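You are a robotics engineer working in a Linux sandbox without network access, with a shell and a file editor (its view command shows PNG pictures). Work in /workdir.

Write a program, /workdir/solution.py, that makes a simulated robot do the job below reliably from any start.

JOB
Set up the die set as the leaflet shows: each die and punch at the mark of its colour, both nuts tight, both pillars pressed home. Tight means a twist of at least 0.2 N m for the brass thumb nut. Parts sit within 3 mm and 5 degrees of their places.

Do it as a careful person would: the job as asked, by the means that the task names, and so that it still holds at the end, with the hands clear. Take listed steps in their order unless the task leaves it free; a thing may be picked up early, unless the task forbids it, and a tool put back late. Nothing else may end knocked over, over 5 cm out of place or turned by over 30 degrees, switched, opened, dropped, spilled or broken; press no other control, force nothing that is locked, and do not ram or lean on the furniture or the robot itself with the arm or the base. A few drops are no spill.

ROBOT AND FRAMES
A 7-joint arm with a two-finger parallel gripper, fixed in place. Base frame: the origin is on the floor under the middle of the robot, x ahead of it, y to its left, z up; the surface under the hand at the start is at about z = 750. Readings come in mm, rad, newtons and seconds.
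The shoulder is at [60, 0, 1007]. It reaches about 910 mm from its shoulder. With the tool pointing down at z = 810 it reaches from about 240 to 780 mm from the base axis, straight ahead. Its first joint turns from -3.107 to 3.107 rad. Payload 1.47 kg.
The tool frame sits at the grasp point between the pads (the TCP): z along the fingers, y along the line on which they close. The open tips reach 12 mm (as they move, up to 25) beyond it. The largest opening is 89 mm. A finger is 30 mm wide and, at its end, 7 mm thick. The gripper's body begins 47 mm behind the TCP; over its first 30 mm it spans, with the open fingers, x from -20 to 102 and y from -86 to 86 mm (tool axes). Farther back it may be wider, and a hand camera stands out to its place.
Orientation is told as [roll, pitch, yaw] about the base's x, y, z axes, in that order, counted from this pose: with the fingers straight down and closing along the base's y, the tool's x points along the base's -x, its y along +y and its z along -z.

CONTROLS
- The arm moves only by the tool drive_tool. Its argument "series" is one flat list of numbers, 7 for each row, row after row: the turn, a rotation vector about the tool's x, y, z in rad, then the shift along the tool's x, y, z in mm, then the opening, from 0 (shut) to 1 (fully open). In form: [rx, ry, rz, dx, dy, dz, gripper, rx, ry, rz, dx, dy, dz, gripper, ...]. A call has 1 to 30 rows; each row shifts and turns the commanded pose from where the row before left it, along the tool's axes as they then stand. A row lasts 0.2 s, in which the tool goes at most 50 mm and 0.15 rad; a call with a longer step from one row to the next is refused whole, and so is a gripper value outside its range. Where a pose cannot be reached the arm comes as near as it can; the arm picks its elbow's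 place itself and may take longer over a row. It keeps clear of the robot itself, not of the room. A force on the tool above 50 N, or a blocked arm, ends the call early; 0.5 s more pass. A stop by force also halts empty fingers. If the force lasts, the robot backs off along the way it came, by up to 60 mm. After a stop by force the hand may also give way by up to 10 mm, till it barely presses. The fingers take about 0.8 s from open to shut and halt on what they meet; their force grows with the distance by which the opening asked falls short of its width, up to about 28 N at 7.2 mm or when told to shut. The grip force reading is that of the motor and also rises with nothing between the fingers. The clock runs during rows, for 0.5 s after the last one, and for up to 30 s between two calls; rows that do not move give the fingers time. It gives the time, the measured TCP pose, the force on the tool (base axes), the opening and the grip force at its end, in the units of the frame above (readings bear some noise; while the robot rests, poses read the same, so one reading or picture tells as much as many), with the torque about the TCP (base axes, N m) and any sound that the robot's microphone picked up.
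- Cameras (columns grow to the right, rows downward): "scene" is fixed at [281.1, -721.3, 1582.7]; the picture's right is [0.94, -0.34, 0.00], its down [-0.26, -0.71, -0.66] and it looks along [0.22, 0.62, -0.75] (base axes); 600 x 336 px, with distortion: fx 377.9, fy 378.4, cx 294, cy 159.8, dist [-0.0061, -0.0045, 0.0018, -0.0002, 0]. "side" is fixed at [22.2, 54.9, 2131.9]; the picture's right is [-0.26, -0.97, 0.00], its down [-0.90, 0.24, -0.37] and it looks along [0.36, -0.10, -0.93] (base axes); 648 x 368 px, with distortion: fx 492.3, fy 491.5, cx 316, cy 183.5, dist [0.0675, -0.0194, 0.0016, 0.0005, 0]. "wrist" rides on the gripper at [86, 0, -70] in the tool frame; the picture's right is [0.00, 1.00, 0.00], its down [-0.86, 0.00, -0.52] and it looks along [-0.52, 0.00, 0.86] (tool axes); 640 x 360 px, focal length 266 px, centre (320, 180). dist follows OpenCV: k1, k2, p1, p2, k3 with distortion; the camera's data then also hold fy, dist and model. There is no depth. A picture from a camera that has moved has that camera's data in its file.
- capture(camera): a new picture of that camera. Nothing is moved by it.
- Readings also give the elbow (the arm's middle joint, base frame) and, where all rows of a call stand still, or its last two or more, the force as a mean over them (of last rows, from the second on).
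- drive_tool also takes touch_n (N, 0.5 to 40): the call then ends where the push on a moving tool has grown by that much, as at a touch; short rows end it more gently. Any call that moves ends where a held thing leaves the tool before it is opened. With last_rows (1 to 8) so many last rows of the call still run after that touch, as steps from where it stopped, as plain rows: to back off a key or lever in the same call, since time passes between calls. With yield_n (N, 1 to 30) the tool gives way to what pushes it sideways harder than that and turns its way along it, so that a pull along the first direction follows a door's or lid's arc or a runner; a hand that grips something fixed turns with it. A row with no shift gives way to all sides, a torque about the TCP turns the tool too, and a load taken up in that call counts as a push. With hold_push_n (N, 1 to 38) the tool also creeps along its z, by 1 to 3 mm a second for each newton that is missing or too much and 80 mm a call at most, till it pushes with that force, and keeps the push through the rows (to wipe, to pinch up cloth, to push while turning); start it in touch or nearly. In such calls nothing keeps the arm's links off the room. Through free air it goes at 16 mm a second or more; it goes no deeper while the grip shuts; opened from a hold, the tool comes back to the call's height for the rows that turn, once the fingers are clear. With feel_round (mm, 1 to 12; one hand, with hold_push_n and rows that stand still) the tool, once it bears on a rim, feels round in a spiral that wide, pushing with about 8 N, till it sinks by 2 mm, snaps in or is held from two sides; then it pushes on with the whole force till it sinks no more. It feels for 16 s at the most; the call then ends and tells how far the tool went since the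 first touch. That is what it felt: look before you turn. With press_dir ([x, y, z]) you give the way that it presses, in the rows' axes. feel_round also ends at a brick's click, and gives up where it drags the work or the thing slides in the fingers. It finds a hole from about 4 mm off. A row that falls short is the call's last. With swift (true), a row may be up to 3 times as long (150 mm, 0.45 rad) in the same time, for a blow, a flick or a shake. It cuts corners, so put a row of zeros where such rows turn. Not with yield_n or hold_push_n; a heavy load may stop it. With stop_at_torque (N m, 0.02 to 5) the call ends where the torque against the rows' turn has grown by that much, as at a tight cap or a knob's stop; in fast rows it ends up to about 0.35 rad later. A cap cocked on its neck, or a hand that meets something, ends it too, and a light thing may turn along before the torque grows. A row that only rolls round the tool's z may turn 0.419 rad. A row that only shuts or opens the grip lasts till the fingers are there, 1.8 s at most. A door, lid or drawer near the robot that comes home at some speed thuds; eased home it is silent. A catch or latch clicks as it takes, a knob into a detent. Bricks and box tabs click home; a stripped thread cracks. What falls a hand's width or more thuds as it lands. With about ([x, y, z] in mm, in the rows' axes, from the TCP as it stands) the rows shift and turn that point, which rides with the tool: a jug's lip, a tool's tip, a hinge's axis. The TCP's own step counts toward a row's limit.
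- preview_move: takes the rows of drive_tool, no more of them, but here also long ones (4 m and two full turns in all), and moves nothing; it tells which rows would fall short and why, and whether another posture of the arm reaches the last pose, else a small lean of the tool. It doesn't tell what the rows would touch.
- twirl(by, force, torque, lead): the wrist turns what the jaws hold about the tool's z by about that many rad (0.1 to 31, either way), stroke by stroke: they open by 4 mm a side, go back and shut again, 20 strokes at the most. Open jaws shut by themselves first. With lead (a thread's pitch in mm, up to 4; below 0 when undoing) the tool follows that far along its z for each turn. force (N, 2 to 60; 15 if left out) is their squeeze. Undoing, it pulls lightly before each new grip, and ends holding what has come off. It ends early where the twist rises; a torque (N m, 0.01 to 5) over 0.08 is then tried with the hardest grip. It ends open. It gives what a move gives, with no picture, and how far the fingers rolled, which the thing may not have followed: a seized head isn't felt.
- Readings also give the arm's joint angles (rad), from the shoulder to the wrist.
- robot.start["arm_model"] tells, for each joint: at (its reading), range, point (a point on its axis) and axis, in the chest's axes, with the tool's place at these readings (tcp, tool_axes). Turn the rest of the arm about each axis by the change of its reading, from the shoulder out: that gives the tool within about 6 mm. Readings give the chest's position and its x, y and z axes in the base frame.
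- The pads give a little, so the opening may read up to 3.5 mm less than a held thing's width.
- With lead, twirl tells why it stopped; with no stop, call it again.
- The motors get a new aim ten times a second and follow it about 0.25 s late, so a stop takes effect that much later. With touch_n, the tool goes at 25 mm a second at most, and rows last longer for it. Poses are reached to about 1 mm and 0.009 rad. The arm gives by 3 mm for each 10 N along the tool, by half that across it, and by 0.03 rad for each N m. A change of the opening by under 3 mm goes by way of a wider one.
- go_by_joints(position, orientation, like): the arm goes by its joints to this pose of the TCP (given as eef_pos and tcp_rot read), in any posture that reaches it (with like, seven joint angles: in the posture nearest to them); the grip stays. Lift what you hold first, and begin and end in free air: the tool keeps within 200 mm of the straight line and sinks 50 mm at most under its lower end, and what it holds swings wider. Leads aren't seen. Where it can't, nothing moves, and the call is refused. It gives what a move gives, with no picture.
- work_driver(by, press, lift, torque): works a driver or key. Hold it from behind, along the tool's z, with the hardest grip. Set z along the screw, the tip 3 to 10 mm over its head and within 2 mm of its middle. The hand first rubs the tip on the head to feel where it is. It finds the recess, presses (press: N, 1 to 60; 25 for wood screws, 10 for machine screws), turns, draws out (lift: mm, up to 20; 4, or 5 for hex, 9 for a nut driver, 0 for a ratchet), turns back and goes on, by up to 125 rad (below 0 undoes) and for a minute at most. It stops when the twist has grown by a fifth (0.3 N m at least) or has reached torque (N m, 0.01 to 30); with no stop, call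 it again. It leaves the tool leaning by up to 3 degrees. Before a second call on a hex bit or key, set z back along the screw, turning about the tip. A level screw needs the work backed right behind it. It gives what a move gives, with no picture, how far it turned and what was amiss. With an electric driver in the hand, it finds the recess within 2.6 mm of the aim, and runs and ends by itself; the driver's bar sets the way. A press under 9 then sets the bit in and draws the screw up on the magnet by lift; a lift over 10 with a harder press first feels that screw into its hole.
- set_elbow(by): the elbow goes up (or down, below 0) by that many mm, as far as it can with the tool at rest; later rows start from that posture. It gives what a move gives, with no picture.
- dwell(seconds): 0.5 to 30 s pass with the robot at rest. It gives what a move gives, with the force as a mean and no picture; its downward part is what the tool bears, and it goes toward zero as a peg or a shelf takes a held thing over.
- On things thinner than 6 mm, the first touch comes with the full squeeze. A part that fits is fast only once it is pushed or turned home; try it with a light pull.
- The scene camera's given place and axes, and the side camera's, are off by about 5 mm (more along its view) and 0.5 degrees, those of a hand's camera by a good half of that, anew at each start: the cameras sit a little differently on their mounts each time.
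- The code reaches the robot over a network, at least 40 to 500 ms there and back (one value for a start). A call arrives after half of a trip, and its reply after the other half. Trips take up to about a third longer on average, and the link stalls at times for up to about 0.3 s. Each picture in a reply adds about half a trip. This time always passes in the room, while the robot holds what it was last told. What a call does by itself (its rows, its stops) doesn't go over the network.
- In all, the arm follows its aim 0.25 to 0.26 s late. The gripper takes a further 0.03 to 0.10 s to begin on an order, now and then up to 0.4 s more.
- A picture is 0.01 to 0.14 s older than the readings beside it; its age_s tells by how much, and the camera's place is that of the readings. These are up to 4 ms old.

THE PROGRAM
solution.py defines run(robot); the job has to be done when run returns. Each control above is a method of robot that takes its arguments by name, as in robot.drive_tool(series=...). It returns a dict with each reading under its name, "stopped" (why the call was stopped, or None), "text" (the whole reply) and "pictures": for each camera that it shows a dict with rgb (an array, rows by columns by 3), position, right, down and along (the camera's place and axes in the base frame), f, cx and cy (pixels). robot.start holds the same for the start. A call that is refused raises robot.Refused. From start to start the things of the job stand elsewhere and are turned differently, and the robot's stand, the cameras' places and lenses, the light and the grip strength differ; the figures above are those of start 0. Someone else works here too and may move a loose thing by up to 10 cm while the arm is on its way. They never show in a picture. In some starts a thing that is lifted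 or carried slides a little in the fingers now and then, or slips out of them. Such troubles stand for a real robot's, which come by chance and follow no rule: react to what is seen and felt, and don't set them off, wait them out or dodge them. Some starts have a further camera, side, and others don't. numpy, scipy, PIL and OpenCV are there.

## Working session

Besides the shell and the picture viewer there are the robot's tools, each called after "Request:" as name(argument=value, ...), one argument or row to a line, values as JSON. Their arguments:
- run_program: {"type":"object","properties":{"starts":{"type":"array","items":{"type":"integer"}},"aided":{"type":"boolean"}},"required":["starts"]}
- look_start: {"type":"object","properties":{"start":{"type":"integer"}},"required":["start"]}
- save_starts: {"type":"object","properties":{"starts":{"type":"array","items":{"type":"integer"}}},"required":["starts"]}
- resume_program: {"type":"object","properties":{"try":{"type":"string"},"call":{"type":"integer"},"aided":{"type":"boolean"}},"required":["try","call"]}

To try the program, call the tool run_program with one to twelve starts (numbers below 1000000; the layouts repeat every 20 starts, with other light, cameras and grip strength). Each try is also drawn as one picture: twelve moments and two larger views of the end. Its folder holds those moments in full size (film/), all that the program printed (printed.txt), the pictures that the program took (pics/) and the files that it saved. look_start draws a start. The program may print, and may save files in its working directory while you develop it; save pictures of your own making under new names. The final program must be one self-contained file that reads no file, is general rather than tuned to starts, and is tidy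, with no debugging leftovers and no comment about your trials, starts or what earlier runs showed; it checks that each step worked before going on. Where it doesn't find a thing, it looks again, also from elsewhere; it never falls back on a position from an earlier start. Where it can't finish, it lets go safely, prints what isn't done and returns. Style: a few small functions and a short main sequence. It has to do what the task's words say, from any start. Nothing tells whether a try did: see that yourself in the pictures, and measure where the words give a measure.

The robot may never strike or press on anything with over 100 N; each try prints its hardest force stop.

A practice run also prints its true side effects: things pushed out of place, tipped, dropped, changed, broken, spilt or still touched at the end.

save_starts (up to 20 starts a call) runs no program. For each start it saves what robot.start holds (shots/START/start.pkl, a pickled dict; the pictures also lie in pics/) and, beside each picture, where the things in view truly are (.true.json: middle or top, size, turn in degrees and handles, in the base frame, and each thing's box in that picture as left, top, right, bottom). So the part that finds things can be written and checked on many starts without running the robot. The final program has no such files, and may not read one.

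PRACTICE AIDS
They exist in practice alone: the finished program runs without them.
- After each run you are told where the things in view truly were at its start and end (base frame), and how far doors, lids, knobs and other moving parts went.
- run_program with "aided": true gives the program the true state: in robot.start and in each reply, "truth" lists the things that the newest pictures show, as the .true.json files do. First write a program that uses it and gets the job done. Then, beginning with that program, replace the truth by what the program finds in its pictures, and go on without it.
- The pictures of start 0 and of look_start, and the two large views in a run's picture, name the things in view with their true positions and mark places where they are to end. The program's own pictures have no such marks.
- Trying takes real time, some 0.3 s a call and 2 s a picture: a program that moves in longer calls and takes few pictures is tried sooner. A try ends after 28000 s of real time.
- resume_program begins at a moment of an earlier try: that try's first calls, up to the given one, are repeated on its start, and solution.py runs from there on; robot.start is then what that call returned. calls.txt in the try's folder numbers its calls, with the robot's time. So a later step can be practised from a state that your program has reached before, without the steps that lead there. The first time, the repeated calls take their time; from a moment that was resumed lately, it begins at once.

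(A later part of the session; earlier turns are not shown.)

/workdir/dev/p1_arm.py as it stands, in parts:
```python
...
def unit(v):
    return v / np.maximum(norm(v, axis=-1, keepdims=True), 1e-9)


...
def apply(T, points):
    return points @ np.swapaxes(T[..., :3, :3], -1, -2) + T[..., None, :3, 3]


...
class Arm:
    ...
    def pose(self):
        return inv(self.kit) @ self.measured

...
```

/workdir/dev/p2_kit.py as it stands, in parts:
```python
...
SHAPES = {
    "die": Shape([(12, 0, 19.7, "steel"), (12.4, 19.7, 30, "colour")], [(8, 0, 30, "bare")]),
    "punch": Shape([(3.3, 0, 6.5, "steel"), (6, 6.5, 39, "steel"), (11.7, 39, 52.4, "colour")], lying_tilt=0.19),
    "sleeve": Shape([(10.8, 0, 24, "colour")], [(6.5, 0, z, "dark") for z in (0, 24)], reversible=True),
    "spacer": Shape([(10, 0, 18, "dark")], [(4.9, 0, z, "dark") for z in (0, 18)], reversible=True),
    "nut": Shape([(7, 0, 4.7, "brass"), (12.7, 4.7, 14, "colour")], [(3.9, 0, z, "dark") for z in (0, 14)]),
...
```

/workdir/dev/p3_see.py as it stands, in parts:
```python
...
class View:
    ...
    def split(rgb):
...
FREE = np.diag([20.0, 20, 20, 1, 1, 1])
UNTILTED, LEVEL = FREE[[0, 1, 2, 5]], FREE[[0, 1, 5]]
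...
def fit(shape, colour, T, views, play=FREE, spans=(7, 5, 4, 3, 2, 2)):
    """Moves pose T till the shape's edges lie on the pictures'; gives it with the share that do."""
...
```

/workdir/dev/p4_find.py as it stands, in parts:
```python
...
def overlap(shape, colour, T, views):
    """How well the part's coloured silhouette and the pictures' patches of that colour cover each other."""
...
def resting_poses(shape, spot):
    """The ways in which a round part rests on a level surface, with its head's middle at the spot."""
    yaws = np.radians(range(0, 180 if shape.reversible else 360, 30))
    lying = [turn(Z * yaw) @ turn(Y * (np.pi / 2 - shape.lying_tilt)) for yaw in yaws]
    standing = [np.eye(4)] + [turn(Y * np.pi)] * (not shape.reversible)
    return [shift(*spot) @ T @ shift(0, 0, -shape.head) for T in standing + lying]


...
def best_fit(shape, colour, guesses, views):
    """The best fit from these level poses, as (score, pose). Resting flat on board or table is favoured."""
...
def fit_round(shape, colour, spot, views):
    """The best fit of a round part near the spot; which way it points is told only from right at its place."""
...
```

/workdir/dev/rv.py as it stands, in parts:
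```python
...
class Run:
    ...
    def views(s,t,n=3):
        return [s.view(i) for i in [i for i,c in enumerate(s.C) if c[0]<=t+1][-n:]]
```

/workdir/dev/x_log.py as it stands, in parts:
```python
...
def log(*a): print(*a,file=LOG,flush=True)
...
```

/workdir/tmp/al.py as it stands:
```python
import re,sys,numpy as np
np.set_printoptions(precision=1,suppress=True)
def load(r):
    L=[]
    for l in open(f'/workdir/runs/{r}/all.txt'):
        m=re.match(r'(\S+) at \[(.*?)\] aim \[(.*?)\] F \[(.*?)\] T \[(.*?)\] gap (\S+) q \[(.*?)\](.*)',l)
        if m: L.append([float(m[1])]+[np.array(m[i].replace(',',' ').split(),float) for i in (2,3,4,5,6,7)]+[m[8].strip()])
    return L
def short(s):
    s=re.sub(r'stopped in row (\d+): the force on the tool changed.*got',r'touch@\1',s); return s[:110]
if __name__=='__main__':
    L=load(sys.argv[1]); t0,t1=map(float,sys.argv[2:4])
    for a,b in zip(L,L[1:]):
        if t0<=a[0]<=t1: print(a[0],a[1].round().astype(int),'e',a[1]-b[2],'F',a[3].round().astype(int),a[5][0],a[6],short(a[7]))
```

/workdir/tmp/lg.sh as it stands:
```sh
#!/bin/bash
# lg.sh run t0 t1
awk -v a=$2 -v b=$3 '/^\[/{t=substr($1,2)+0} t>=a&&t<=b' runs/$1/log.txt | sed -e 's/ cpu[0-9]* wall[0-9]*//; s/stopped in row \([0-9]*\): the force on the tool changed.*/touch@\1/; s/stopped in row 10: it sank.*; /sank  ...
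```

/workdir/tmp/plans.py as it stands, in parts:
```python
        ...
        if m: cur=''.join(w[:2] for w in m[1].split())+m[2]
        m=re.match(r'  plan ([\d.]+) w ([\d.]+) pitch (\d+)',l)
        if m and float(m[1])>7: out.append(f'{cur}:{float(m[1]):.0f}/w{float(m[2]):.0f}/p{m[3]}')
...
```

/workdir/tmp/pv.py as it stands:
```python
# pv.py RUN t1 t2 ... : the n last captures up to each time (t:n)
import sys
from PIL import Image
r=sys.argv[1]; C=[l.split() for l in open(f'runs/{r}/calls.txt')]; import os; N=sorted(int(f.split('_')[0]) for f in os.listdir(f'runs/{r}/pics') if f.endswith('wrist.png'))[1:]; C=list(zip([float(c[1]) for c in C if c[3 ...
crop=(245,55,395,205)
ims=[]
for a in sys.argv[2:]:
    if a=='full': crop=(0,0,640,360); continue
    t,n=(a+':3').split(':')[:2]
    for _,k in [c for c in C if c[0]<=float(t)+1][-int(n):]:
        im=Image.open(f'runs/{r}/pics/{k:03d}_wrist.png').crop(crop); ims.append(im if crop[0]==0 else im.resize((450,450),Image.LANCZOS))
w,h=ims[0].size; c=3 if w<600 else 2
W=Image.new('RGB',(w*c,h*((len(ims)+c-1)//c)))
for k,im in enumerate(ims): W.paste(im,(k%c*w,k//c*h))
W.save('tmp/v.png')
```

```bash
cd /workdir; cat > tmp/slips.py <<'E'
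import sys,glob,os,numpy as np
sys.path.insert(0,'tmp'); from al import load
for d in sorted(glob.glob('runs/02[1368]_start*')+glob.glob('runs/018_start*')):
    r=os.path.basename(d)
    if not os.path.exists(d+'/all.txt'): continue
    L=load(r); out=[]
    for i,a in enumerate(L):
        if 'left the tool' in a[7]:
            g=L[i-1][5][0]; j=i-1
            while j>0 and abs(L[j-1][5][0]-g)<2.5: j-=1
            out.append(f"{a[0]:.0f}s g{g:.0f} n{i-j} d{(a[1]-L[j][1]).round().astype(int).tolist()}")
    if out: print(r,'; '.join(out))
E
python3 tmp/slips.py
```

```text
018_start42 725s g25 n2 d[56, 100, 111]
018_start47 1963s g13 n1 d[-23, 25, 8]
018_start54 320s g25 n2 d[120, -220, 97]; 732s g20 n1 d[0, 0, 31]; 878s g48 n1 d[1, 0, 29]
018_start57 266s g25 n2 d[63, -104, 82]; 724s g0 n1 d[0, 0, 0]; 2228s g22 n2 d[153, -146, 107]
021_start62 524s g3 n1 d[0, 0, 0]
021_start68 826s g26 n2 d[11, 50, 71]
021_start70 319s g0 n1 d[0, 1, 1]; 1429s g0 n2 d[1, -1, 0]; 1692s g21 n2 d[18, -50, 141]
021_start73 270s g24 n2 d[36, -114, 99]
021_start78 716s g19 n2 d[94, 153, 87]; 894s g48 n2 d[85, 175, 83]
023_start61 229s g25 n2 d[62, -18, 93]; 660s g47 n2 d[3, 0, 43]
023_start65 1179s g26 n1 d[2, 2, 29]; 2153s g24 n2 d[1, -16, 136]
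023_start69 1396s g20 n2 d[45, -127, 100]
023_start72 206s g0 n1 d[0, 0, 0]; 303s g24 n2 d[-13, 75, 89]
023_start75 251s g25 n2 d[14, -17, 97]; 433s g24 n2 d[31, -62, 86]; 834s g48 n1 d[2, 0, 30]
023_start82 780s g25 n2 d[6, 8, 114]
026_start103 1332s g22 n2 d[71, -231, 95]
026_start106 2046s g45 n1 d[1, 0, 10]; 2372s g44 n1 d[0, 0, 9]; 2620s g45 n1 d[-1, -1, 10]
026_start107 754s g48 n2 d[34, 69, 83]; 2215s g24 n2 d[-1, -5, 136]; 2392s g44 n2 d[22, 4, 154]
026_start108 503s g48 n2 d[41, 85, 84]
026_start109 233s g25 n2 d[97, -103, 81]; 882s g26 n2 d[31, 101, 97]; 936s g26 n1 d[0, 0, 30]; 2012s g24 n2 d[0, -278, 151]
028_start110 547s g19 n2 d[-27, 56, 97]; 1372s g14 n2 d[-1, 4, 122]; 2156s g44 n2 d[167, -34, 151]
028_start112 265s g20 n1 d[1, 0, 11]; 576s g18 n2 d[123, 114, 113]
028_start114 1483s g20 n2 d[60, -148, 99]; 1779s g20 n3 d[7, 0, -34]
028_start115 611s g20 n2 d[-14, 80, 98]
028_start119 1714s g44 n2 d[4, -5, 72]; 3504s g11 n740 d[8, 328, -59]
```

```bash
cd /workdir; tmp/lg.sh 028_start118 440 520;  tmp/lg.sh 028_start118 700 900; python3 tmp/al.py 028_start118 470 500; python3 tmp/pv.py 028_start118 516:3; cp tmp/v.png tmp/a.png;  python3 tmp/al.py 028_start114 1774 1784; python3 tmp/al.py 028_start114 1176 1187;  python3 tmp/pv.py 028_start114 full 1764:2 1826:2
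```

```text
[448s p54] spacer inspect [-118.2 -10.4 22.2] tilt 90
 plan 6.9 w 20 pitch 65.0 lean 25.0 65.0 to [ 0. -88. 39.] 1.0
 at take 457.2 [0.8 0. 0.4] F [-0.5 0.4 -0.3] gap 26.8 
 down 470.9 [ 1. -0.6 41.1] F [-0.5 -0.3 0.1] gap 18.1 touch@9
 pushed 474.3 [ 0.8 -0.3 41. ] F [ 0.8 -0.1 0.4] gap 18.1 
 felt 483.8 [ 1.4 11.5 4.6] F [0. 0.4 0.4] gap 18.1 
 felt 496.8 [6.8 9.9 0.8] F [ 0.2 -0.7 0.4] gap 18.3 
 round spacer 0.72
[516s p57] spacer inspect [ 12.5 -77.2 44.1] tilt 60
TROUBLE spacer there is no room to grip it
 round spacer 0.72
[780s p110] spacer inspect [ 12.7 -77.3 44. ] tilt 60
 roll [ 3. 11.6 -0. ] 795.1 [0.1 0. 1.1] F [0.4 1.1 0.5] gap 0.0 touch@15
 rolled 798.4 [ 3. 10.7 -4.1] F [-0.1 0.8 -0.8] gap 0.0 
 round spacer 0.49
[812s p113] spacer inspect [ 5.2 -84.5 49.2] tilt 90
 plan 5.1 w 20 pitch 35.0 lean 55.0 35.0 to [ 0. -88. 39.] 1.0
 at take 823.5 [0.1 0.2 0.8] F [-0.2 -0.4 0. ] gap 26.9 
 down 838.8 [-0.3 0.3 41.2] F [-0.7 0.3 -0.1] gap 17.9 touch@9
 pushed 842.2 [ 0.6 0.2 41.1] F [-0.2 -0.8 0.2] gap 17.9 
 felt 858.3 [ 1.2 -11.5 -1.9] F [-0.6 -0.1 0.3] gap 17.9 
 round spacer 0.72
[876s p116] spacer inspect [ -9. -100.6 44.1] tilt 90
 plan 15.6 w 18 pitch 90.0 lean 0.0 0.0 to [-110. -1. 22.2] 0.0
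 at take 888.1 [ 0.3 -0.6 0.2] F [ 0.5 1.3 -0.8] gap 25.4 
 down 901.9 [ 0.8 -0.2 -2.3] F [-0.3 0.5 1.1] gap 18.3 touch@9
 round spacer 0.73
470.9 [  -6 -108  106] e [ 1.  -0.6  0. ] F [0 0 0] 18.1 [-0.6  0.8  0.1  1.5  1.1  1.3 -2.3] touch@9
473.5 [  -6 -108  106] e [0. 0. 0.] F [-1  0  5] 18.1 [-0.6  0.8  0.1  1.5  1.1  1.3 -2.3] 
474.3 [  -6 -108  106] e [0. 0. 0.] F [1 0 0] 18.1 [-0.6  0.8  0.1  1.5  1.1  1.3 -2.3] 
483.0 [ -6 -96  70] e [0. 0. 0.] F [0 0 6] 18.1 [-0.6  0.9  0.2  1.5  1.1  1.3 -2.4] stopped in row 10: it sank and bears again, or is held from two sides; the commanded pose is now the measured 
483.8 [ -6 -96  70] e [0. 0. 0.] F [0 0 0] 18.1 [-0.6  0.9  0.2  1.5  1.1  1.3 -2.4] 
496.0 [  0 -98  66] e [0. 0. 0.] F [ 0 -1  8] 18.3 [-0.6  1.   0.2  1.4  1.   1.4 -2.3] stopped in row 10: it sank and bears again, or is held from two sides; the commanded pose is now the measured 
496.8 [  0 -98  66] e [0. 0. 0.] F [ 0 -1  0] 18.3 [-0.6  1.   0.2  1.4  1.   1.4 -2.3] 
497.5 [  0 -98  66] e [0. 0. 0.] F [0 0 0] 18.3 [-0.6  1.   0.2  1.4  1.   1.4 -2.3] 
498.7 [  0 -98  66] e [0. 0. 0.] F [0 0 0] 24.6 [-0.6  1.   0.2  1.4  1.   1.4 -2.3] 
1774.1 [ 71 232  84] e [ 0.9 -0.7  0.5] F [1 0 1] 19.5 [ 0.4  0.9 -0.1  1.2  0.2  0.9  1.6] 
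1774.9 [ 70 233  83] e [0.1 0.1 0.2] F [0 0 0] 19.5 [ 0.4  0.9 -0.1  1.2  0.2  0.9  1.6] 
1777.7 [ 77 233  45] e [ 0.2 -0.5  0.2] F [0 0 0] 19.5 [ 0.4  0.9 -0.1  1.2  0.2  0.8  1.6] touch@10
1779.1 [ 78 232  50] e [ 1.5 -1.3  4.6] F [-1  0  2] 0.1 [ 0.4  0.9 -0.1  1.2  0.2  0.8  1.6] stopped in row 2: the held thing left the tool; the commanded pose is now the measured one
1780.5 [ 78 232  50] e [ 1.6 -1.3  4.5] F [0 0 0] 18.6 [ 0.4  0.9 -0.1  1.2  0.2  0.8  1.6] 
1782.8 [ 71 232  90] e [ 0.7 -0.1  5.2] F [ 0  0 -1] 18.6 [ 0.4  0.8 -0.1  1.2  0.2  0.9  1.6] 
1178.3 [  4 122 161] e [ 4.   0.1 -1.1] F [ 0  0 12] 0.3 [ 0.2  0.5 -0.   1.5  0.   1.1  0.2] 
1181.0 [  4 123 160] e [ 4.4  0.6 -1.8] F [-1  0 18] 0.3 [ 0.2  0.5 -0.   1.5  0.   1.1  0.2] 
1183.6 [  6 123 159] e [0. 0. 0.] F [-1  0 23] 0.3 [ 0.2  0.5 -0.   1.5  0.   1.1  0.2] 
1184.4 [  6 123 160] e [0.  0.2 0.7] F [0 0 1] 0.3 [ 0.2  0.5 -0.   1.5  0.   1.1  0.2] 
1186.5 [  6 121 185] e [-0.1 -1.4  1.1] F [ 0  0 -1] 0.3 [ 0.2  0.5 -0.   1.4  0.   1.2  0.2] 
```

View /workdir/tmp/a.png

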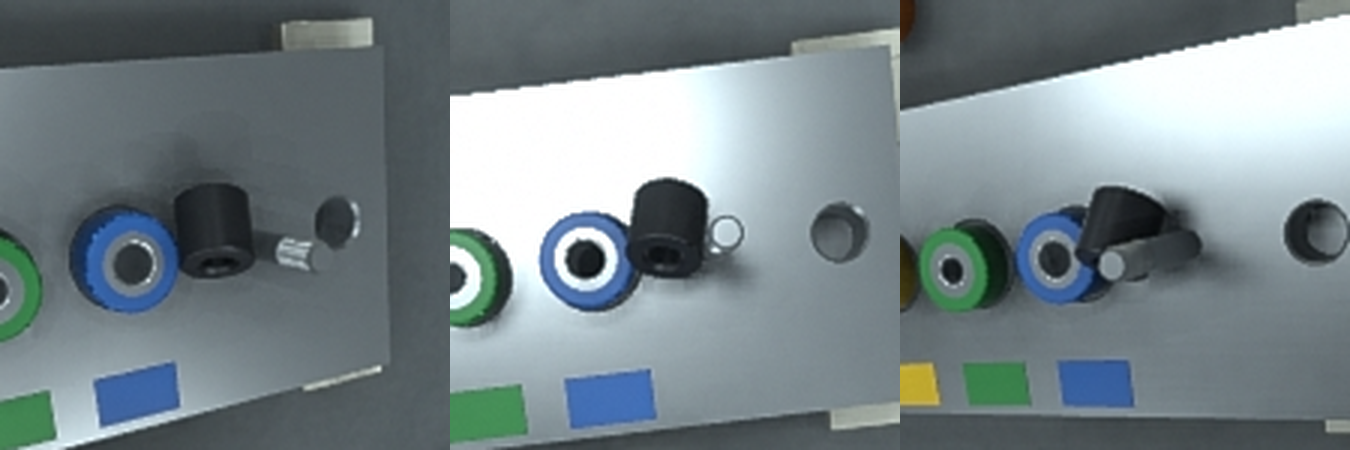

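View /workdir/tmp/v.png

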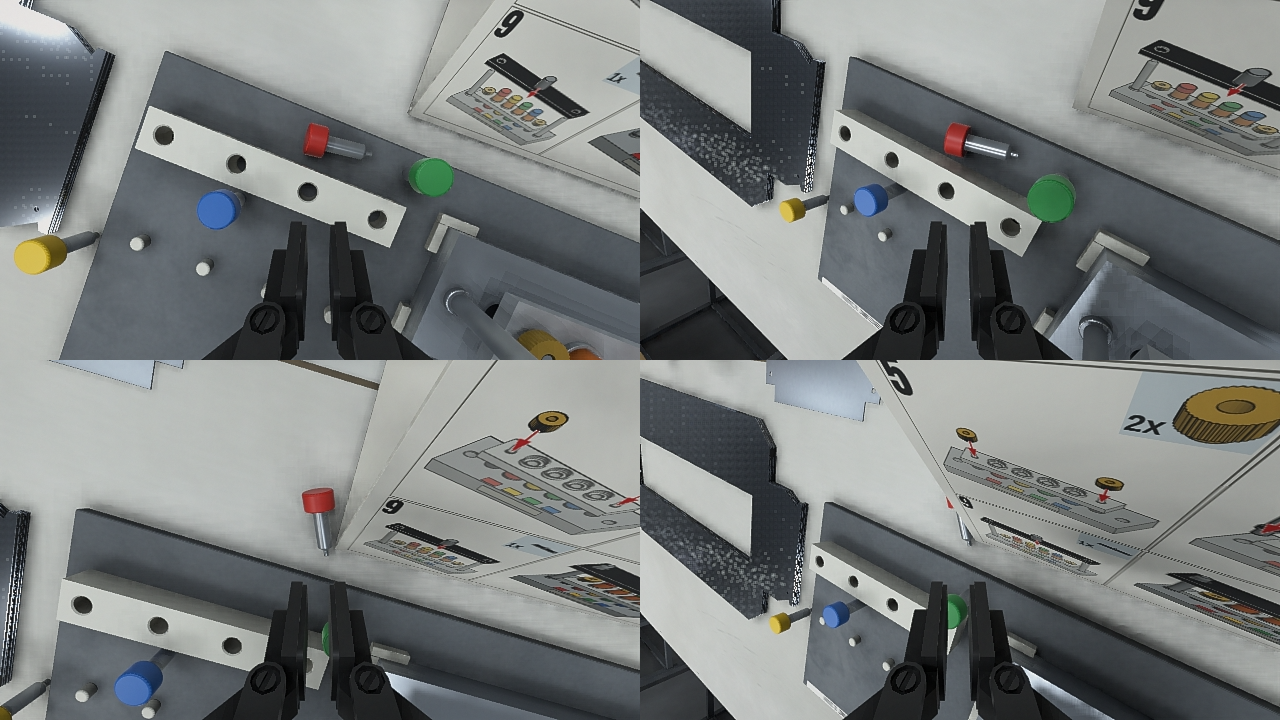

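```bash
cd /workdir; cat dev/x_log.py; cat > tmp/grips.py <<'E'
import re,glob,os,collections,numpy as np,sys
np.set_printoptions(precision=1,suppress=True,linewidth=200)
R=[]
for d in sorted(sum((glob.glob(f'runs/{p}_start*') for p in sys.argv[1:]),[])):
    if not os.path.exists(d+'/log.txt'): continue
    L=[re.sub(r' cpu\d+ wall\d+','',l.rstrip()) for l in open(d+'/log.txt')]
    last=None
    for i,l in enumerate(L):
        m=re.match(r'\[(\d+)s.*?\] (.*?) inspect \[(.*?)\] tilt (\d+)',l)
        if m: last=m
        if l.strip().startswith('plan'):
            j=i+1
            while j<len(L) and 'inspect' not in L[j] and not L[j].strip().startswith('plan'): j+=1
            R.append((os.path.basename(d),last,l,L[i+1:j+1]))
vec=lambda l:np.array(re.search(r'\[(.*?)\]',l)[1].split(),float)
G=collections.defaultdict(list)
for r,m,p,B in R:
    w=re.search(r'w (\S+)',p)[1]
    dn=[b for b in B if b.strip().startswith('down')]
    if dn: G[m[2].split()[-1],round(float(w),1)].append(float(re.search(r'gap (\S+)',dn[0])[1]))
if __name__=='__main__':
  for k,v in sorted(G.items()): v=np.sort(v); print(k,len(v),v[:8],np.median(v),v[-3:])
  print('touch at take')
  for r,m,p,B in R:
    t=[b for b in B if 'at take' in b]
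    tr=[b[8:60] for b in B if 'TROUBLE' in b]
    if t and ('stopped' in t[0] or any('missed' in x for x in tr)): print(r,m[1],m[2],m[4],re.sub(' +',' ',p)[:42],vec(t[0]),'stopped' in t[0],tr)
E
python3 tmp/grips.py 021 023 026 028
```

```text
import pickle,time
LOG=open('log.txt','a')
np.set_printoptions(precision=1,suppress=True,linewidth=200)
T0=time.time()
def log(*a): print(*a,file=LOG,flush=True)
TRUTH=[];HAND=[]
def _snap(self):
    r=self.arm.robot.capture(camera="wrist"); TRUTH[:]=r.get('truth',[]); _snap.n+=1; _snap.r=dict(eef_pos=self.arm.reply["eef_pos"]); _snap.pic={k:v for k,v in r['pictures']['wrist'].items() if k!='rgb'}
    return View(self.arm,r["pictures"]["wrist"])
_snap.n=0
Bench.snap=_snap
def _true(b,part,T):
    c=apply(T,Z*{'guide plate':8}.get(part.kind,part.shape.height/2))[0]
    L=[(apply(inv(b.arm.kit),np.array(t['centre']))[0]-c,t) for t in TRUTH if part.kind in t['name']]
    tilt=round(np.degrees(np.arccos(T[2,2].clip(-1,1))))
    if not L: return f'tilt {tilt}'
    e,t=min(L,key=lambda l:norm(l[0])); return f'tilt {tilt} true{e} {t["tilt"]}'
def log_pose(b,part,tag): log(f'[{b.arm.reply["t"]:.0f}s p{_snap.n} cpu{time.process_time():.0f} wall{time.time()-T0:.0f}]',part,tag,part.pose[:3,3],_true(b,part,part.pose))
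def log_held(b,part,held):
    if not HAND: HAND.append((0,0,0,0,b.arm.kit,b.arm.mount,_snap.r,_snap.pic)); pickle.dump(HAND,open('hand.pkl','wb'))
    if TRUTH: b.snap(); log('  in hand gap',b.arm.gap,_true(b,part,b.arm.pose@held))
def log_arm(a,tag,ref):
    r=a.reply; log('  ',tag,r['t'],(a.pose-ref)[:3,3],'F',np.array(r.get('mean force',a.force)),'gap',a.gap,(r['stopped'] or '')[:70],[l for l in r['text'].split('\n') if l.startswith(('heard','fingers rolled','the tool'))] or '')
def log_plan(part,p): log('  plan %.1f'%p.cost,'w',p.width,'pitch',np.degrees(np.arccos(-p.grasp[2,2])).round(),'lean',*[np.degrees(np.arccos(-T[2,2].clip(-1,1))).round() for T in (p.take,p.leave)],'to',(p.leave@inv(p.grasp))[:3,3],(p.leave@inv(p.grasp))[2,2].round(1))
ALL=open('all.txt','a')
_read=Arm.read
def _rd(self,r):
    _read(self,r)
    print(r['t'],'at',self.pose[:3,3],'aim',self.wanted[:3,3] if hasattr(self,'aim') else '','F',np.array(self.force),'T',r['ft_torque'],'gap',self.gap,'q',np.array(r['joint angles']),(r.get('stopped') or '')[:150],[l for l in r['text'].split('\n') if l.startswith(('heard','fingers rolled','the tool'))] or '',file=ALL,flush=True)
    return r
Arm.read=_rd
('die', 24.8) 200 [24.  24.1 24.1 24.2 24.2 24.2 24.2 24.2] 24.7 [25.2 25.2 25.3]
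('nut', 25.4) 88 [25.  25.  25.  25.1 25.1 25.1 25.1 25.2] 25.6 [26.3 26.4 26.5]
('pillar', 14.0) 86 [13.5 13.5 13.5 13.5 13.5 13.6 13.6 13.6] 13.9 [14.3 14.3 14.3]
('plate', 44.0) 39 [43.8 43.8 43.8 43.9 43.9 43.9 43.9 43.9] 44.0 [44.3 44.3 44.4]
('plate', 48.0) 42 [47.7 47.8 47.8 47.8 47.8 47.8 47.8 47.8] 48.0 [48.2 48.3 48.3]
('punch', 12.0) 5 [11.6 11.6 11.6 11.7 12.1] 11.6 [11.6 11.7 12.1]
('punch', 13.4) 2 [14.1 14.1] 14.1 [14.1 14.1]
('punch', 23.4) 163 [23.2 23.2 23.3 23.3 23.4 23.4 23.4 23.4] 23.8 [24.3 24.3 24.3]
('sleeve', 21.6) 170 [19.9 20.  20.1 20.1 20.1 20.1 20.2 20.2] 21.25 [22.3 22.3 22.3]
('spacer', 18.0) 3 [17.9 18.  18.3] 18.0 [17.9 18.  18.3]
('spacer', 20.0) 90 [17.9 18.1 18.1 18.1 18.1 18.2 18.3 18.3] 19.05 [20.2 20.2 20.2]
touch at take
021_start60 321 red die 0  plan 0.7 w 24.8 pitch 0.0 lean 0.0 0.0 to [-0.7 -0.8  0.7] False ['red die the grip missed']
021_start66 442 red die 0  plan 0.8 w 24.8 pitch 0.0 lean 0.0 0.0 to [ 0.5 -1.  -0.1] False ['red die the grip missed']
021_start66 1901 red punch 79  plan 14.1 w 52.4 pitch 90.0 lean 11.0 11. [-0.4 -0.4 -0. ] False ['red punch the grip missed']
021_start66 1936 red punch 60  plan 5.8 w 23.4 pitch 50.0 lean 10.0 50.0 [ 0.2 -0.3  2.4] True ['red punch the grip missed']
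021_start73 198 yellow die 0  plan 0.8 w 24.8 pitch 0.0 lean 0.0 0.0 to [0.4 0.2 0.1] False ['yellow die the grip missed']
023_start65 231 blue die 90  plan 9.1 w 24.8 pitch 85.0 lean 5.0 5.0 t [-1.  -0.3  1.2] False ['blue die the grip missed']
023_start69 1594 sleeve 0  plan 0.1 w 21.6 pitch 0.0 lean 0.0 0.0 to [ 0.6 -0.3  1.7] False ['sleeve the grip missed']
023_start72 1834 pillar 90  plan 10.5 w 14 pitch 95.0 lean 5.0 5.0 to [1.  3.2 6.4] True ['pillar the fingers met something']
023_start72 2004 pillar 90  plan 10.7 w 14 pitch 90.0 lean 10.0 0.0 t [-1.  -0.2  0.9] False ['pillar the grip missed']
023_start72 2085 pillar 80  plan 3.2 w 14 pitch 50.0 lean 31.0 50.0 t [ 1.7  0.2 -0.2] False ['pillar the grip missed', 'pillar it is not to be found']
023_start72 2476 pillar 90  plan 11.3 w 14 pitch 65.0 lean 27.0 65.0  [ 0.9 -0.8  1.1] False ['pillar the grip missed']
023_start72 2844 pillar 90  plan 11.2 w 14 pitch 65.0 lean 27.0 65.0  [-0.3 -0.1 -0.3] False ['pillar the grip missed']
023_start72 3296 pillar 90  plan 6.0 w 14 pitch 65.0 lean 27.0 65.0 t [-0.4 -0.2 -0.5] False ['pillar the grip missed']
026_start101 264 red die 0  plan 0.8 w 24.8 pitch 0.0 lean 0.0 0.0 to [-0.2 -0.4 -0.5] False ['red die the grip missed']
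026_start104 1737 striker plate 9  plan 2.6 w 44 pitch 0.0 lean 9.0 0.0 to [ [-0.7 -0.   8.3] True ['striker plate the fingers met something']
026_start106 1095 nut 0  plan 0.5 w 25.4 pitch 0.0 lean 0.0 0.0 to [-0.5 -0.1  0.3] False ['nut the grip missed']
026_start106 1860 red punch 79  plan 14.1 w 52.4 pitch 90.0 lean 11.0 11. [-0.7 -0.1  0.5] False ['red punch the grip missed']
026_start106 1907 red punch 79  plan 14.1 w 52.4 pitch 90.0 lean 11.0 11. [0.4 0.3 1.1] False ['red punch the grip missed']
026_start106 2205 red punch 79  plan 14.8 w 52.4 pitch 90.0 lean 11.0 11. [0.6 0.8 0. ] False ['red punch the grip missed']
026_start106 2251 red punch 79  plan 15.5 w 52.4 pitch 90.0 lean 11.0 11. [0.1 0.9 0. ] False ['red punch the grip missed']
026_start106 2448 red punch 79  plan 14.2 w 52.4 pitch 90.0 lean 11.0 11. [-0.8 -0.2  0.2] False ['red punch the grip missed']
026_start106 2480 red punch 79  plan 15.2 w 52.4 pitch 90.0 lean 11.0 11. [-0.3 -0.   1. ] False ['red punch the grip missed']
026_start109 1592 sleeve 0  plan 0.1 w 21.6 pitch 0.0 lean 0.0 0.0 to [-0.2 -0.3 15.6] True ['sleeve the fingers met something']
028_start114 1764 red punch 79  plan 15.1 w 12 pitch 85.0 lean 12.0 6.0 t [-0.1 -0.5  1.6] True ['red punch the grip missed']
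028_start115 1688 sleeve 0  plan 0.1 w 21.6 pitch 0.0 lean 0.0 0.0 to [-0.6 -0.4  0.5] False ['sleeve the grip missed']
028_start126 677 nut 0  plan 0.5 w 25.4 pitch 0.0 lean 0.0 0.0 to [-0.   0.1  0.1] False ['nut the grip missed']
```

```bash
cd /workdir; cat > tmp/felt.py <<'E'
import sys; sys.path.insert(0,'tmp')
from grips import *
n=0
for r,m,p,B in R:
    f=[b for b in B if b.strip().startswith('felt')]
    if f:
        dn=[b for b in B if b.strip().startswith('down')][0]
        tr=[b[8:60] for b in B if 'TROUBLE' in b]
        c=[vec(b) for b in B if 'caught' in b]
        print(r[:3]+'_'+r[9:],m[1],m[2],m[4],'p',re.search(r'pitch (\d+)',p)[1],'dn',vec(dn)[2],*[vec(x) for x in f],*c,'->',re.sub(' +',' ',B[-1].split('inspect')[-1]),tr or '')
print(len(R))
E
python3 tmp/felt.py 021 023 026 028; python3 tmp/pv.py 028_start118 448:3 812:3; tmp/lg.sh 028_start118 420 450
```

```text
021_62 236 red die 0 p 0 dn 2.1 [ 0.3 -0.8  2.1] ->  [ 0.4 53.8 18.1] tilt 0 
021_64 277 yellow die 0 p 0 dn 15.6 [-1.1  0.3 -0.5] ->  [-0. 18.1 18.4] tilt 0 
021_64 1366 nut 0 p 5 dn 2.1 [ 0.3  0.  -3.4] ->  [ -0. -88. 74.9] tilt 0 
021_66 1677 sleeve 0 p 0 dn 3.1 [-1.5 -2.   0.2] ->  [ -0.6 -18.7 65.9] tilt 0 
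021_66 2121 red punch 79 p 25 dn 7.0 [ 0.1 -0.7 -0.2] ->  [ 0.3 53. 50.6] tilt 0 
021_70 2013 yellow punch 0 p 5 dn 2.3 [0.7 2.8 2.1] ->  [ 0.3 17.9 50.4] tilt 0 
021_73 776 nut 0 p 0 dn 2.4 [ 2.5  0.1 -0.3] ->  [ 0.4 88.1 74.7] tilt 0 
021_73 1956 yellow punch 0 p 0 dn 2.3 [-0.6 -3.1 -0.1] ->  [ 1. 18. 51.9] tilt 0 
021_73 2148 striker plate 0 p 0 dn 7.4 [-0.3 -0.4  7.3] [-0.1  0.1  7.1] ->  [-138. -0.2 19.8] tilt 0 ['striker plate it would not go in']
021_78 2007 sleeve 0 p 30 dn 2.2 [ 0.8 -2.7 -1.6] ->  [ 0.5 -18.7 64.7] tilt 0 
023_61 680 guide plate 0 p 0 dn 4.6 [0.1 0.4 4.6] [-0.3  0.1  4.4] ->  [-0.1 0.1 54.2] tilt 0 
023_61 1041 nut 0 p 0 dn 2.1 [-1.1  0.1  1.8] ->  [ 0.2 -87.9 74.7] tilt 0 
023_63 1253 pillar 0 p 20 dn 31.0 [-1.2  2.3 25.7] [-1.1  1.6 22.3] ->  trouble 3034.5 [ 18.6 -311.7 115.1] F [0.2 0. 0.1] gap 10.1 ['pillar it would not go in', 'pillar it is not to be found', 'pillar it is not to be found', 'pillar it is not to be found', 'pillar it is not to be found', 'pillar it is not to be found', 'pillar it is not to be found', 'pillar it is not to be found', 'pillar it is not to be found']
023_65 846 nut 0 p 0 dn 2.1 [ 1.8  0.2 -2.6] ->  [ 0.4 88.1 74.8] tilt 0 
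023_77 1697 yellow punch 0 p 35 dn 6.0 [-0.5 -0.2 -1.4] ->  [-0.3 18.1 51.2] tilt 0 
026_100 1857 yellow punch 7 p 0 dn 40.3 [-0.1 -0.4  1.7] ->  [ 6.5 18.1 53. ] tilt 7 
026_107 799 guide plate 0 p 0 dn 3.3 [1.1 2.5 0.8] ->  [ 0.6 0.4 54.2] tilt 0 
026_107 2429 striker plate 4 p 10 dn 3.6 [-0.6  0.1  3.5] [1.4 1.6 3.1] ->  [ 1. 1.6 103. ] tilt 0 
026_107 2522 striker plate 0 p 0 dn 4.5 [-1.3  0.8  4.3] [0.7 0.9 4.2] ->  [ 0.4 0.5 102.9] tilt 0 
026_108 1491 red punch 79 p 25 dn 3.8 [-4.   5.3  3.6] [-1.8  7.7  1.4] ->  [ 0.4 53.5 50.6] tilt 0 
026_109 1023 nut 0 p 0 dn 2.2 [-0.6  0.2  1.9] ->  [ 0.1 -87.9 74.1] tilt 0 
026_109 1256 pillar 0 p 15 dn 39.7 [ 1.  -0.2 31.2] [ 1.3 -0.7 28.5] [-3.7  5.7  1.5] ->  [ 0. 122. 20.] tilt 1 
028_114 626 nut 0 p 0 dn 3.4 [0.8 0.1 0.4] ->  [ 0.3 88.1 74.9] tilt 0 
028_117 580 spacer 90 p 35 dn 22.0 [-0.5 -2.2 -3.3] ->  [ -0. -88.3 35.2] tilt 0 
028_117 770 guide plate 4 p 0 dn 23.2 [ 0.4  3.2 -3.2] ->  [ 0.2 -0.1 54.3] tilt 0 
028_118 448 spacer 90 p 65 dn 41.1 [ 1.4 11.5  4.6] [6.8 9.9 0.8] ->  [ 12.5 -77.2 44.1] tilt 60 
028_118 812 spacer 90 p 35 dn 41.2 [  1.2 -11.5  -1.9] ->  [ -9. -100.6 44.1] tilt 90 
955
[448s p54] spacer inspect [-118.2 -10.4 22.2] tilt 90
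 plan 6.9 w 20 pitch 65.0 lean 25.0 65.0 to [ 0. -88. 39.] 1.0
 at take 457.2 [0.8 0. 0.4] F [-0.5 0.4 -0.3] gap 26.8 
 down 470.9 [ 1. -0.6 41.1] F [-0.5 -0.3 0.1] gap 18.1 touch@9
 pushed 474.3 [ 0.8 -0.3 41. ] F [ 0.8 -0.1 0.4] gap 18.1 
 felt 483.8 [ 1.4 11.5 4.6] F [0. 0.4 0.4] gap 18.1 
 felt 496.8 [6.8 9.9 0.8] F [ 0.2 -0.7 0.4] gap 18.3 
 round spacer 0.72
```

View /workdir/tmp/v.png

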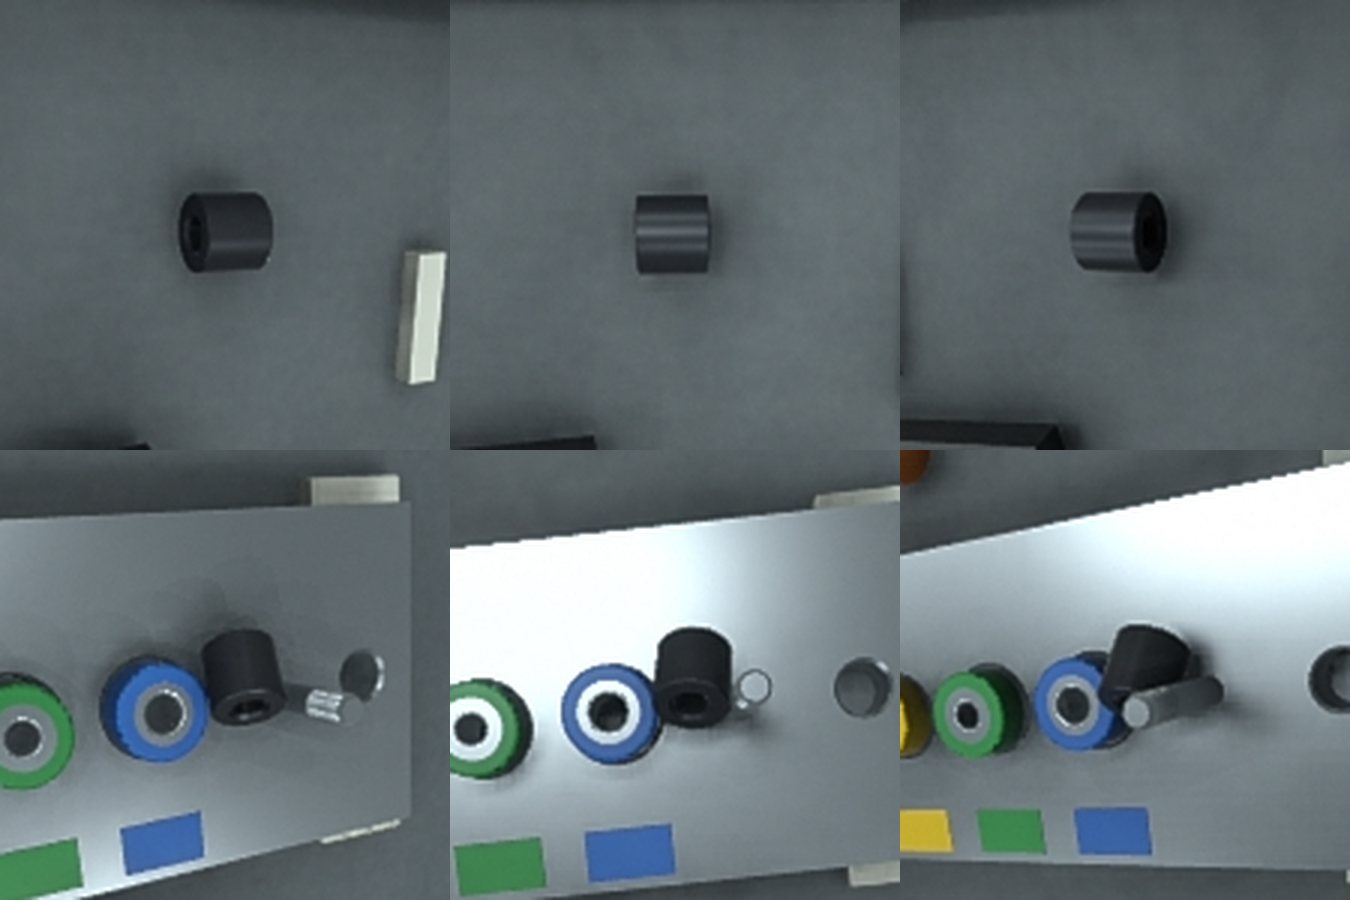

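```bash
cd /workdir; cat dev/rv.py dev/off.py; python3 tmp/al.py 028_start118 448 472; grep -n "spacer" runs/028_start118/log.txt | head -8 | cut -c1-260
```

```text
# replay the views of a run:  R=Run('018_start56'); R.views(t,n)
import sys,os,json; sys.path.insert(0,'/workdir/tmp')
import off
from off import *
import al
class Run:
    def __init__(s,r):
        s.r=r; s.a=Fake(); H=pickle.load(open(f'/workdir/runs/{r}/hand.pkl','rb')); s.a.kit,s.a.mount=H[0][4:6]; s.H=H
        C=[l.split() for l in open(f'/workdir/runs/{r}/calls.txt')]
        N=sorted(int(f.split('_')[0]) for f in os.listdir(f'/workdir/runs/{r}/pics') if f.endswith('wrist.png'))[1:]
        s.C=list(zip([float(c[1]) for c in C if c[3]=='capture'],N)); s.L=al.load(r)
    def view(s,i):
        t,k=s.C[i]; f=f'/workdir/runs/{s.r}/pics/{k:03d}_wrist'; p=json.load(open(f+'.json')); p['rgb']=np.array(Image.open(f+'.png').convert('RGB'))
        row=[l for l in s.L if l[0]<=t+0.01][-1]; s.a.gap=row[5][0]
        if not hasattr(s,'bias'):
            h=s.H[0]; R=np.transpose([h[7][k] for k in("right","down","along")]); s.bias=np.array(h[6]['eef_pos'])-R@inv(CAMERA)[:3,3]-h[7]['position']
        R=np.transpose([p[k] for k in("right","down","along")]); s.a.measured=shift(*np.array(p['position'])+s.bias+R@inv(CAMERA)[:3,3])
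        return View(s.a,p)
    def views(s,t,n=3):
        return [s.view(i) for i in [i for i,c in enumerate(s.C) if c[0]<=t+1][-n:]]
import glob,time
exec(compile(''.join(open(f).read() for f in sorted(glob.glob('/workdir/dev/p[0-9]*.py'))),'/workdir/solution.py','exec'))
from data import *
log=print
class Fake(Arm):
    def __init__(s): s.kit=shift(620,0,750); s.mount=np.eye(4)
def setup(s):
    d=D[s]; a=Fake(); V=[]
    for tag,p,rd in d['V']:
        a.read(rd); v=View(a,p); v.tag=tag; V.append(v)
    kit,cols=find_marks(V[0]); a.kit=a.kit@kit; k0=a.kit[:3,3]-d['kit'][:3,3]
    sc=calibrate(a,base_shape(cols),[v for v in V if v.tag in('first','cal','survey')])
    return a,V,(k0,cols,sc)
448.1 [-157  -57  117] e [-0.2  0.5 -1.8] F [0 0 0] 9.5 [ 0.   0.  -0.3  2.4  0.8  0.7 -0.8] 
452.3 [-95 -10 110] e [-1.9  0.6 -0.3] F [-1  1 -1] 9.5 [ 0.2  0.6 -0.3  1.5  0.1  1.5 -0.1] 
453.9 [-94 -10  82] e [-0.8  0.5 -0.1] F [0 0 0] 26.3 [ 0.2  0.6 -0.3  1.5  0.1  1.4 -0.1] 
454.6 [-92 -11  82] e [0.7 0.1 0. ] F [0 0 0] 26.8 [ 0.2  0.6 -0.3  1.5  0.1  1.4 -0.1] 
457.2 [-92 -11  43] e [0.9 0.  0.4] F [0 0 0] 26.8 [ 0.2  0.7 -0.2  1.5  0.1  1.4 -0.1] 
458.6 [-92 -11  43] e [0.9 0.1 0.5] F [0 0 0] 18.1 [ 0.2  0.7 -0.2  1.5  0.1  1.4 -0.1] 
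460.1 [-92 -10  74] e [0.9 0.6 1.3] F [0 0 0] 18.1 [ 0.2  0.7 -0.2  1.5  0.1  1.4 -0.1] 
466.2 [  -7 -107  140] e [ 0.2  0.1 -0.1] F [-1  1  0] 18.1 [-0.6  0.7  0.1  1.6  1.1  1.4 -2.2] 
467.7 [  -7 -107  125] e [-0.3  0.7 -0.1] F [1 0 1] 18.1 [-0.6  0.7  0.1  1.6  1.1  1.4 -2.3] 
468.5 [  -7 -107  125] e [ 0.   0.  -0.2] F [1 0 0] 18.1 [-0.6  0.7  0.1  1.6  1.1  1.4 -2.3] 
470.9 [  -6 -108  106] e [ 1.  -0.6  0. ] F [0 0 0] 18.1 [-0.6  0.8  0.1  1.5  1.1  1.3 -2.3] touch@9
11:  lumps dark [([-129.0, -119.0, 21.0], {'spacer': 0.79}), ([-209.0, -150.0, 9.0], {'spacer': 0.72})]
45:  round spacer 0.79
46:[403s p51 cpu124 wall894] spacer inspect [-200.2 -149.2    8.4] tilt 90
50:  round spacer 0.74
51:[448s p54 cpu127 wall934] spacer inspect [-118.2  -10.4   22.2] tilt 90
58:  round spacer 0.72
59:[516s p57 cpu129 wall1057] spacer inspect [ 12.5 -77.2  44.1] tilt 60
60:TROUBLE spacer there is no room to grip it
```

```bash
cd /workdir; cat > tmp/t50.py <<'E'
import sys; sys.path.insert(0,'dev')
from rv import *
np.set_printoptions(precision=2,suppress=True)
R=Run('028_start118'); sh=SHAPES['spacer']
for t,spot in ((448,(-118.2,-10.4,22)),(812,(5,-75,49))):
    V=R.views(t); 
    for sp in (np.array(spot),np.array(spot)+(9,0,0),np.array(spot)+(9,3,-1)):
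        s,T=fit_round(sh,'dark',sp,V); print(t,round(s,2),apply(T,9*Z)[0],T[:3,2])
    h=apply(T,9*Z)[0]
    for G in resting_poses(sh,h):
        T,s=fit(sh,'dark',G,V,UNTILTED,(7,5,3)); T2,s2=fit(sh,'dark',T,V,FREE); print('  ',G[:3,2],'->',T[:3,2],round(s,2),round(overlap(sh,'dark',T,V),2),'|',T2[:3,2],round(s2,2),round(overlap(sh,'dark',T2,V),2))
E
OMP_NUM_THREADS=1 python3 tmp/t50.py
```

```text
448 0.72 [-109.75   -9.99   20.09] [0.01 1.   0.  ]
448 0.72 [-109.75   -9.99   20.09] [0.01 1.   0.  ]
448 0.72 [-109.75   -9.99   20.09] [0.01 1.   0.  ]
   [0. 0. 1.] -> [0. 0. 1.] 0.44 0.67 | [ 0.12 -0.01  0.99] 0.51 0.68
   [1. 0. 0.] -> [ 1. -0.  0.] 0.74 0.72 | [ 1.   -0.    0.01] 0.74 0.72
   [0.87 0.5  0.  ] -> [1.   0.06 0.  ] 0.65 0.71 | [ 1.   -0.    0.01] 0.74 0.71
   [0.5  0.87 0.  ] -> [0.02 1.   0.  ] 0.68 0.73 | [0.   1.   0.01] 0.76 0.73
   [0. 1. 0.] -> [0.01 1.   0.  ] 0.74 0.74 | [-0.  1.  0.] 0.76 0.73
   [-0.5   0.87  0.  ] -> [-0.02  1.    0.  ] 0.69 0.73 | [0. 1. 0.] 0.76 0.74
   [-0.87  0.5   0.  ] -> [-1.    0.05  0.  ] 0.65 0.71 | [-1.   -0.   -0.02] 0.74 0.72
812 0.51 [  6.95 -73.53  50.1 ] [0.92 0.36 0.14]
812 0.5 [  5.78 -75.41  46.63] [ 0.18  0.98 -0.11]
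812 0.5 [  7.39 -75.5   48.48] [0.24 0.97 0.  ]
   [0. 0. 1.] -> [0. 0. 1.] 0.39 0.67 | [ 0.08 -0.04  1.  ] 0.44 0.67
   [1. 0. 0.] -> [1.   0.06 0.  ] 0.41 0.7 | [ 0.79 -0.16 -0.59] 0.8 0.77
   [0.87 0.5  0.  ] -> [0.88 0.47 0.  ] 0.45 0.69 | [0.9  0.44 0.07] 0.5 0.68
   [0.5  0.87 0.  ] -> [0.37 0.93 0.  ] 0.35 0.71 | [ 0.18  0.98 -0.11] 0.5 0.71
   [0. 1. 0.] -> [0.14 0.99 0.  ] 0.43 0.7 | [ 0.14  0.99 -0.01] 0.47 0.71
   [-0.5   0.87  0.  ] -> [-0.27  0.96  0.  ] 0.4 0.67 | [0.11 0.99 0.07] 0.44 0.69
   [-0.87  0.5   0.  ] -> [-0.83  0.56  0.  ] 0.43 0.68 | [-0.81  0.58  0.11] 0.45 0.7
```

```bash
cd /workdir; cat > tmp/events.py <<'E'
import re,glob,os,numpy as np
def events(*runs):
    for d in sorted(sum((glob.glob(f'/workdir/runs/{p}_start*') for p in runs),[])):
        if not os.path.exists(d+'/hand.pkl'): continue
        for l in open(d+'/log.txt'):
            m=re.match(r'\[(\d+)s p(\d+).*?\] (.*?) inspect \[(.*?)\] tilt (\d+)',l)
            if m: yield os.path.basename(d),int(m[1]),int(m[2]),m[3],np.array(m[4].split(),float),int(m[5])
E
cat > tmp/t51.py <<'E'
import sys; sys.path.insert(0,'dev')
from rv import *
from events import events
np.set_printoptions(precision=2,suppress=True)
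sh=SHAPES['spacer']; RR={}; out=[]
for r,t,p,name,pos,tilt in events('021','023','026','028'):
    if name!='spacer' or (tilt<20 and len(out)%4): continue
    if r.endswith('118') and 520<t<800: continue
    R=RR.setdefault(r,None) or Run(r); RR[r]=R
    V=R.views(t)
    best=max((fit_round(sh,'dark',pos+d,V) for d in ([9*Z] if tilt<20 else [0*Z,8*X,-8*X,8*Y,-8*Y])),key=lambda f:f[0])
    h=apply(best[1],9*Z)[0]
    F=sorted((best_fit(sh,'dark',[G],V) for G in resting_poses(sh,h)),key=lambda f:-f[0])
    s,T=F[0]; alt=[f for f in F if abs(f[1][:3,2]@T[:3,2])<0.8]
    print(r,t,h.round(),T[:3,2],round(s,2),'alt',round(alt[0][0],2) if alt else None,alt[0][1][:3,2] if alt else '',np.array([unit(v.pose[:3,3]-h)[0] for v in V]),flush=True)
    out.append((r,t,T))
pickle.dump(out,open('tmp/spacers.pkl','wb'))
E
OMP_NUM_THREADS=1 timeout 570 python3 tmp/t51.py
```

```text
021_start60 597 [-230. -282.    8.] [0. 0. 1.] 0.88 alt 0.56 [-0.52  0.86  0.  ] [ 0.38 -0.01 -0.25]
021_start78 545 [-209. -149.    8.] [1.   0.01 0.  ] 0.82 alt 0.45 [0. 0. 1.] [0.31 0.17 0.01]
021_start78 607 [-111.   -9.   20.] [-0.01  1.    0.  ] 0.75 alt 0.73 [ 1. -0.  0.] [0.08 0.09 0.07]
023_start65 626 [-217. -296.    8.] [ 0.99 -0.13  0.  ] 0.75 alt 0.48 [0.   0.36 0.93] [ 0.36  0.   -0.23]
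023_start65 681 [ 0. 88. 45.] [0. 0. 1.] 0.75 alt 0.43 [0.97 0.23 0.  ] [ 0.07 -0.08  0.12]
023_start74 443 [-221. -119.    7.] [ 1.   -0.05  0.  ] 0.89 alt 0.43 [ 0.04  1.   -0.08] [0.3  0.28 0.05]
023_start76 454 [ 110. -262.    7.] [-0.24  0.97  0.  ] 0.7 alt 0.54 [0.98 0.2  0.  ] [ 0.26 -0.   -0.17]
023_start76 516 [ 111. -262.    8.] [-0.23  0.97  0.  ] 0.72 alt 0.57 [0.98 0.2  0.  ] [ 0.25  0.   -0.1 ]
023_start76 575 [ 110. -262.    8.] [-0.22  0.97 -0.02] 0.77 alt 0.6 [0.97 0.22 0.  ] [ 0.25 -0.09 -0.09]
023_start76 620 [-123.  240.   20.] [0. 1. 0.] 0.73 alt 0.62 [-0.99  0.01  0.14] [-0.07  0.02  0.26]
023_start77 436 [ 110. -214.   10.] [ 1.   -0.01  0.  ] 0.71 alt 0.54 [0.02 1.   0.  ] [ 0.18 -0.11 -0.01]
023_start77 485 [-121.  141.   22.] [0. 1. 0.] 0.71 alt 0.62 [ 1.   -0.05  0.  ] [-0.1  -0.02  0.24]
023_start77 538 [ -0. -87.  45.] [0. 0. 1.] 0.76 alt 0.47 [0.1  0.99 0.  ] [ 0.11 -0.1   0.06]
026_start105 433 [-216. -296.   10.] [-0.99  0.12  0.  ] 0.86 alt 0.64 [ 0.14  0.98 -0.16] [ 0.37  0.01 -0.22]
028_start114 432 [-221. -119.    9.] [ 1.   -0.04  0.  ] 0.88 alt 0.51 [0. 0. 1.] [0.31 0.3  0.07]
028_start116 349 [ 110. -262.    8.] [-0.23  0.97  0.  ] 0.82 alt 0.58 [0.97 0.2  0.12] [ 0.25 -0.   -0.18]
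028_start116 411 [ 110. -262.    8.] [-0.23  0.97  0.  ] 0.82 alt 0.58 [0.97 0.22 0.  ] [ 0.25 -0.   -0.1 ]
028_start116 470 [ 110. -262.    8.] [-0.22  0.98  0.  ] 0.82 alt 0.61 [0.97 0.23 0.  ] [ 0.26 -0.09 -0.1 ]
028_start116 515 [-117.  240.   21.] [0. 1. 0.] 0.76 alt 0.62 [ 1.   -0.05  0.  ] [-0.1  -0.02  0.23]
028_start117 528 [ 110. -214.    7.] [ 1.   -0.04  0.  ] 0.65 alt 0.49 [-0.01  1.    0.  ] [ 0.19 -0.09 -0.  ]
028_start117 580 [-120.  140.   21.] [-0.01  1.    0.  ] 0.67 alt 0.61 [-0.99  0.    0.12] [-0.07  0.01  0.26]
028_start118 403 [-209. -149.    9.] [-1.    0.01  0.  ] 0.79 alt 0.45 [0. 0. 1.] [0.32 0.18 0.02]
028_start118 448 [-110.  -10.   20.] [0.01 1.   0.  ] 0.72 alt 0.71 [ 1.   -0.01  0.  ] [0.1  0.11 0.09]
028_start118 516 [  5. -75.  48.] [ 0.83 -0.22 -0.51] 0.72 alt 0.51 [0.21 0.98 0.  ] [ 0.14 -0.1   0.04]
028_start118 812 [  6. -75.  47.] [ 0.79 -0.16 -0.59] 0.71 alt 0.5 [0.2  0.98 0.  ] [ 0.14 -0.09  0.04]
028_start118 876 [  -0. -102.   43.] [ 0.99 -0.14  0.  ] 0.72 alt 0.51 [0.14 0.95 0.3 ] [ 0.16 -0.09  0.02]
028_start118 918 [-109.  -10.   20.] [0. 1. 0.] 0.74 alt 0.73 [ 1.   -0.01  0.  ] [0.1  0.1  0.09]
```

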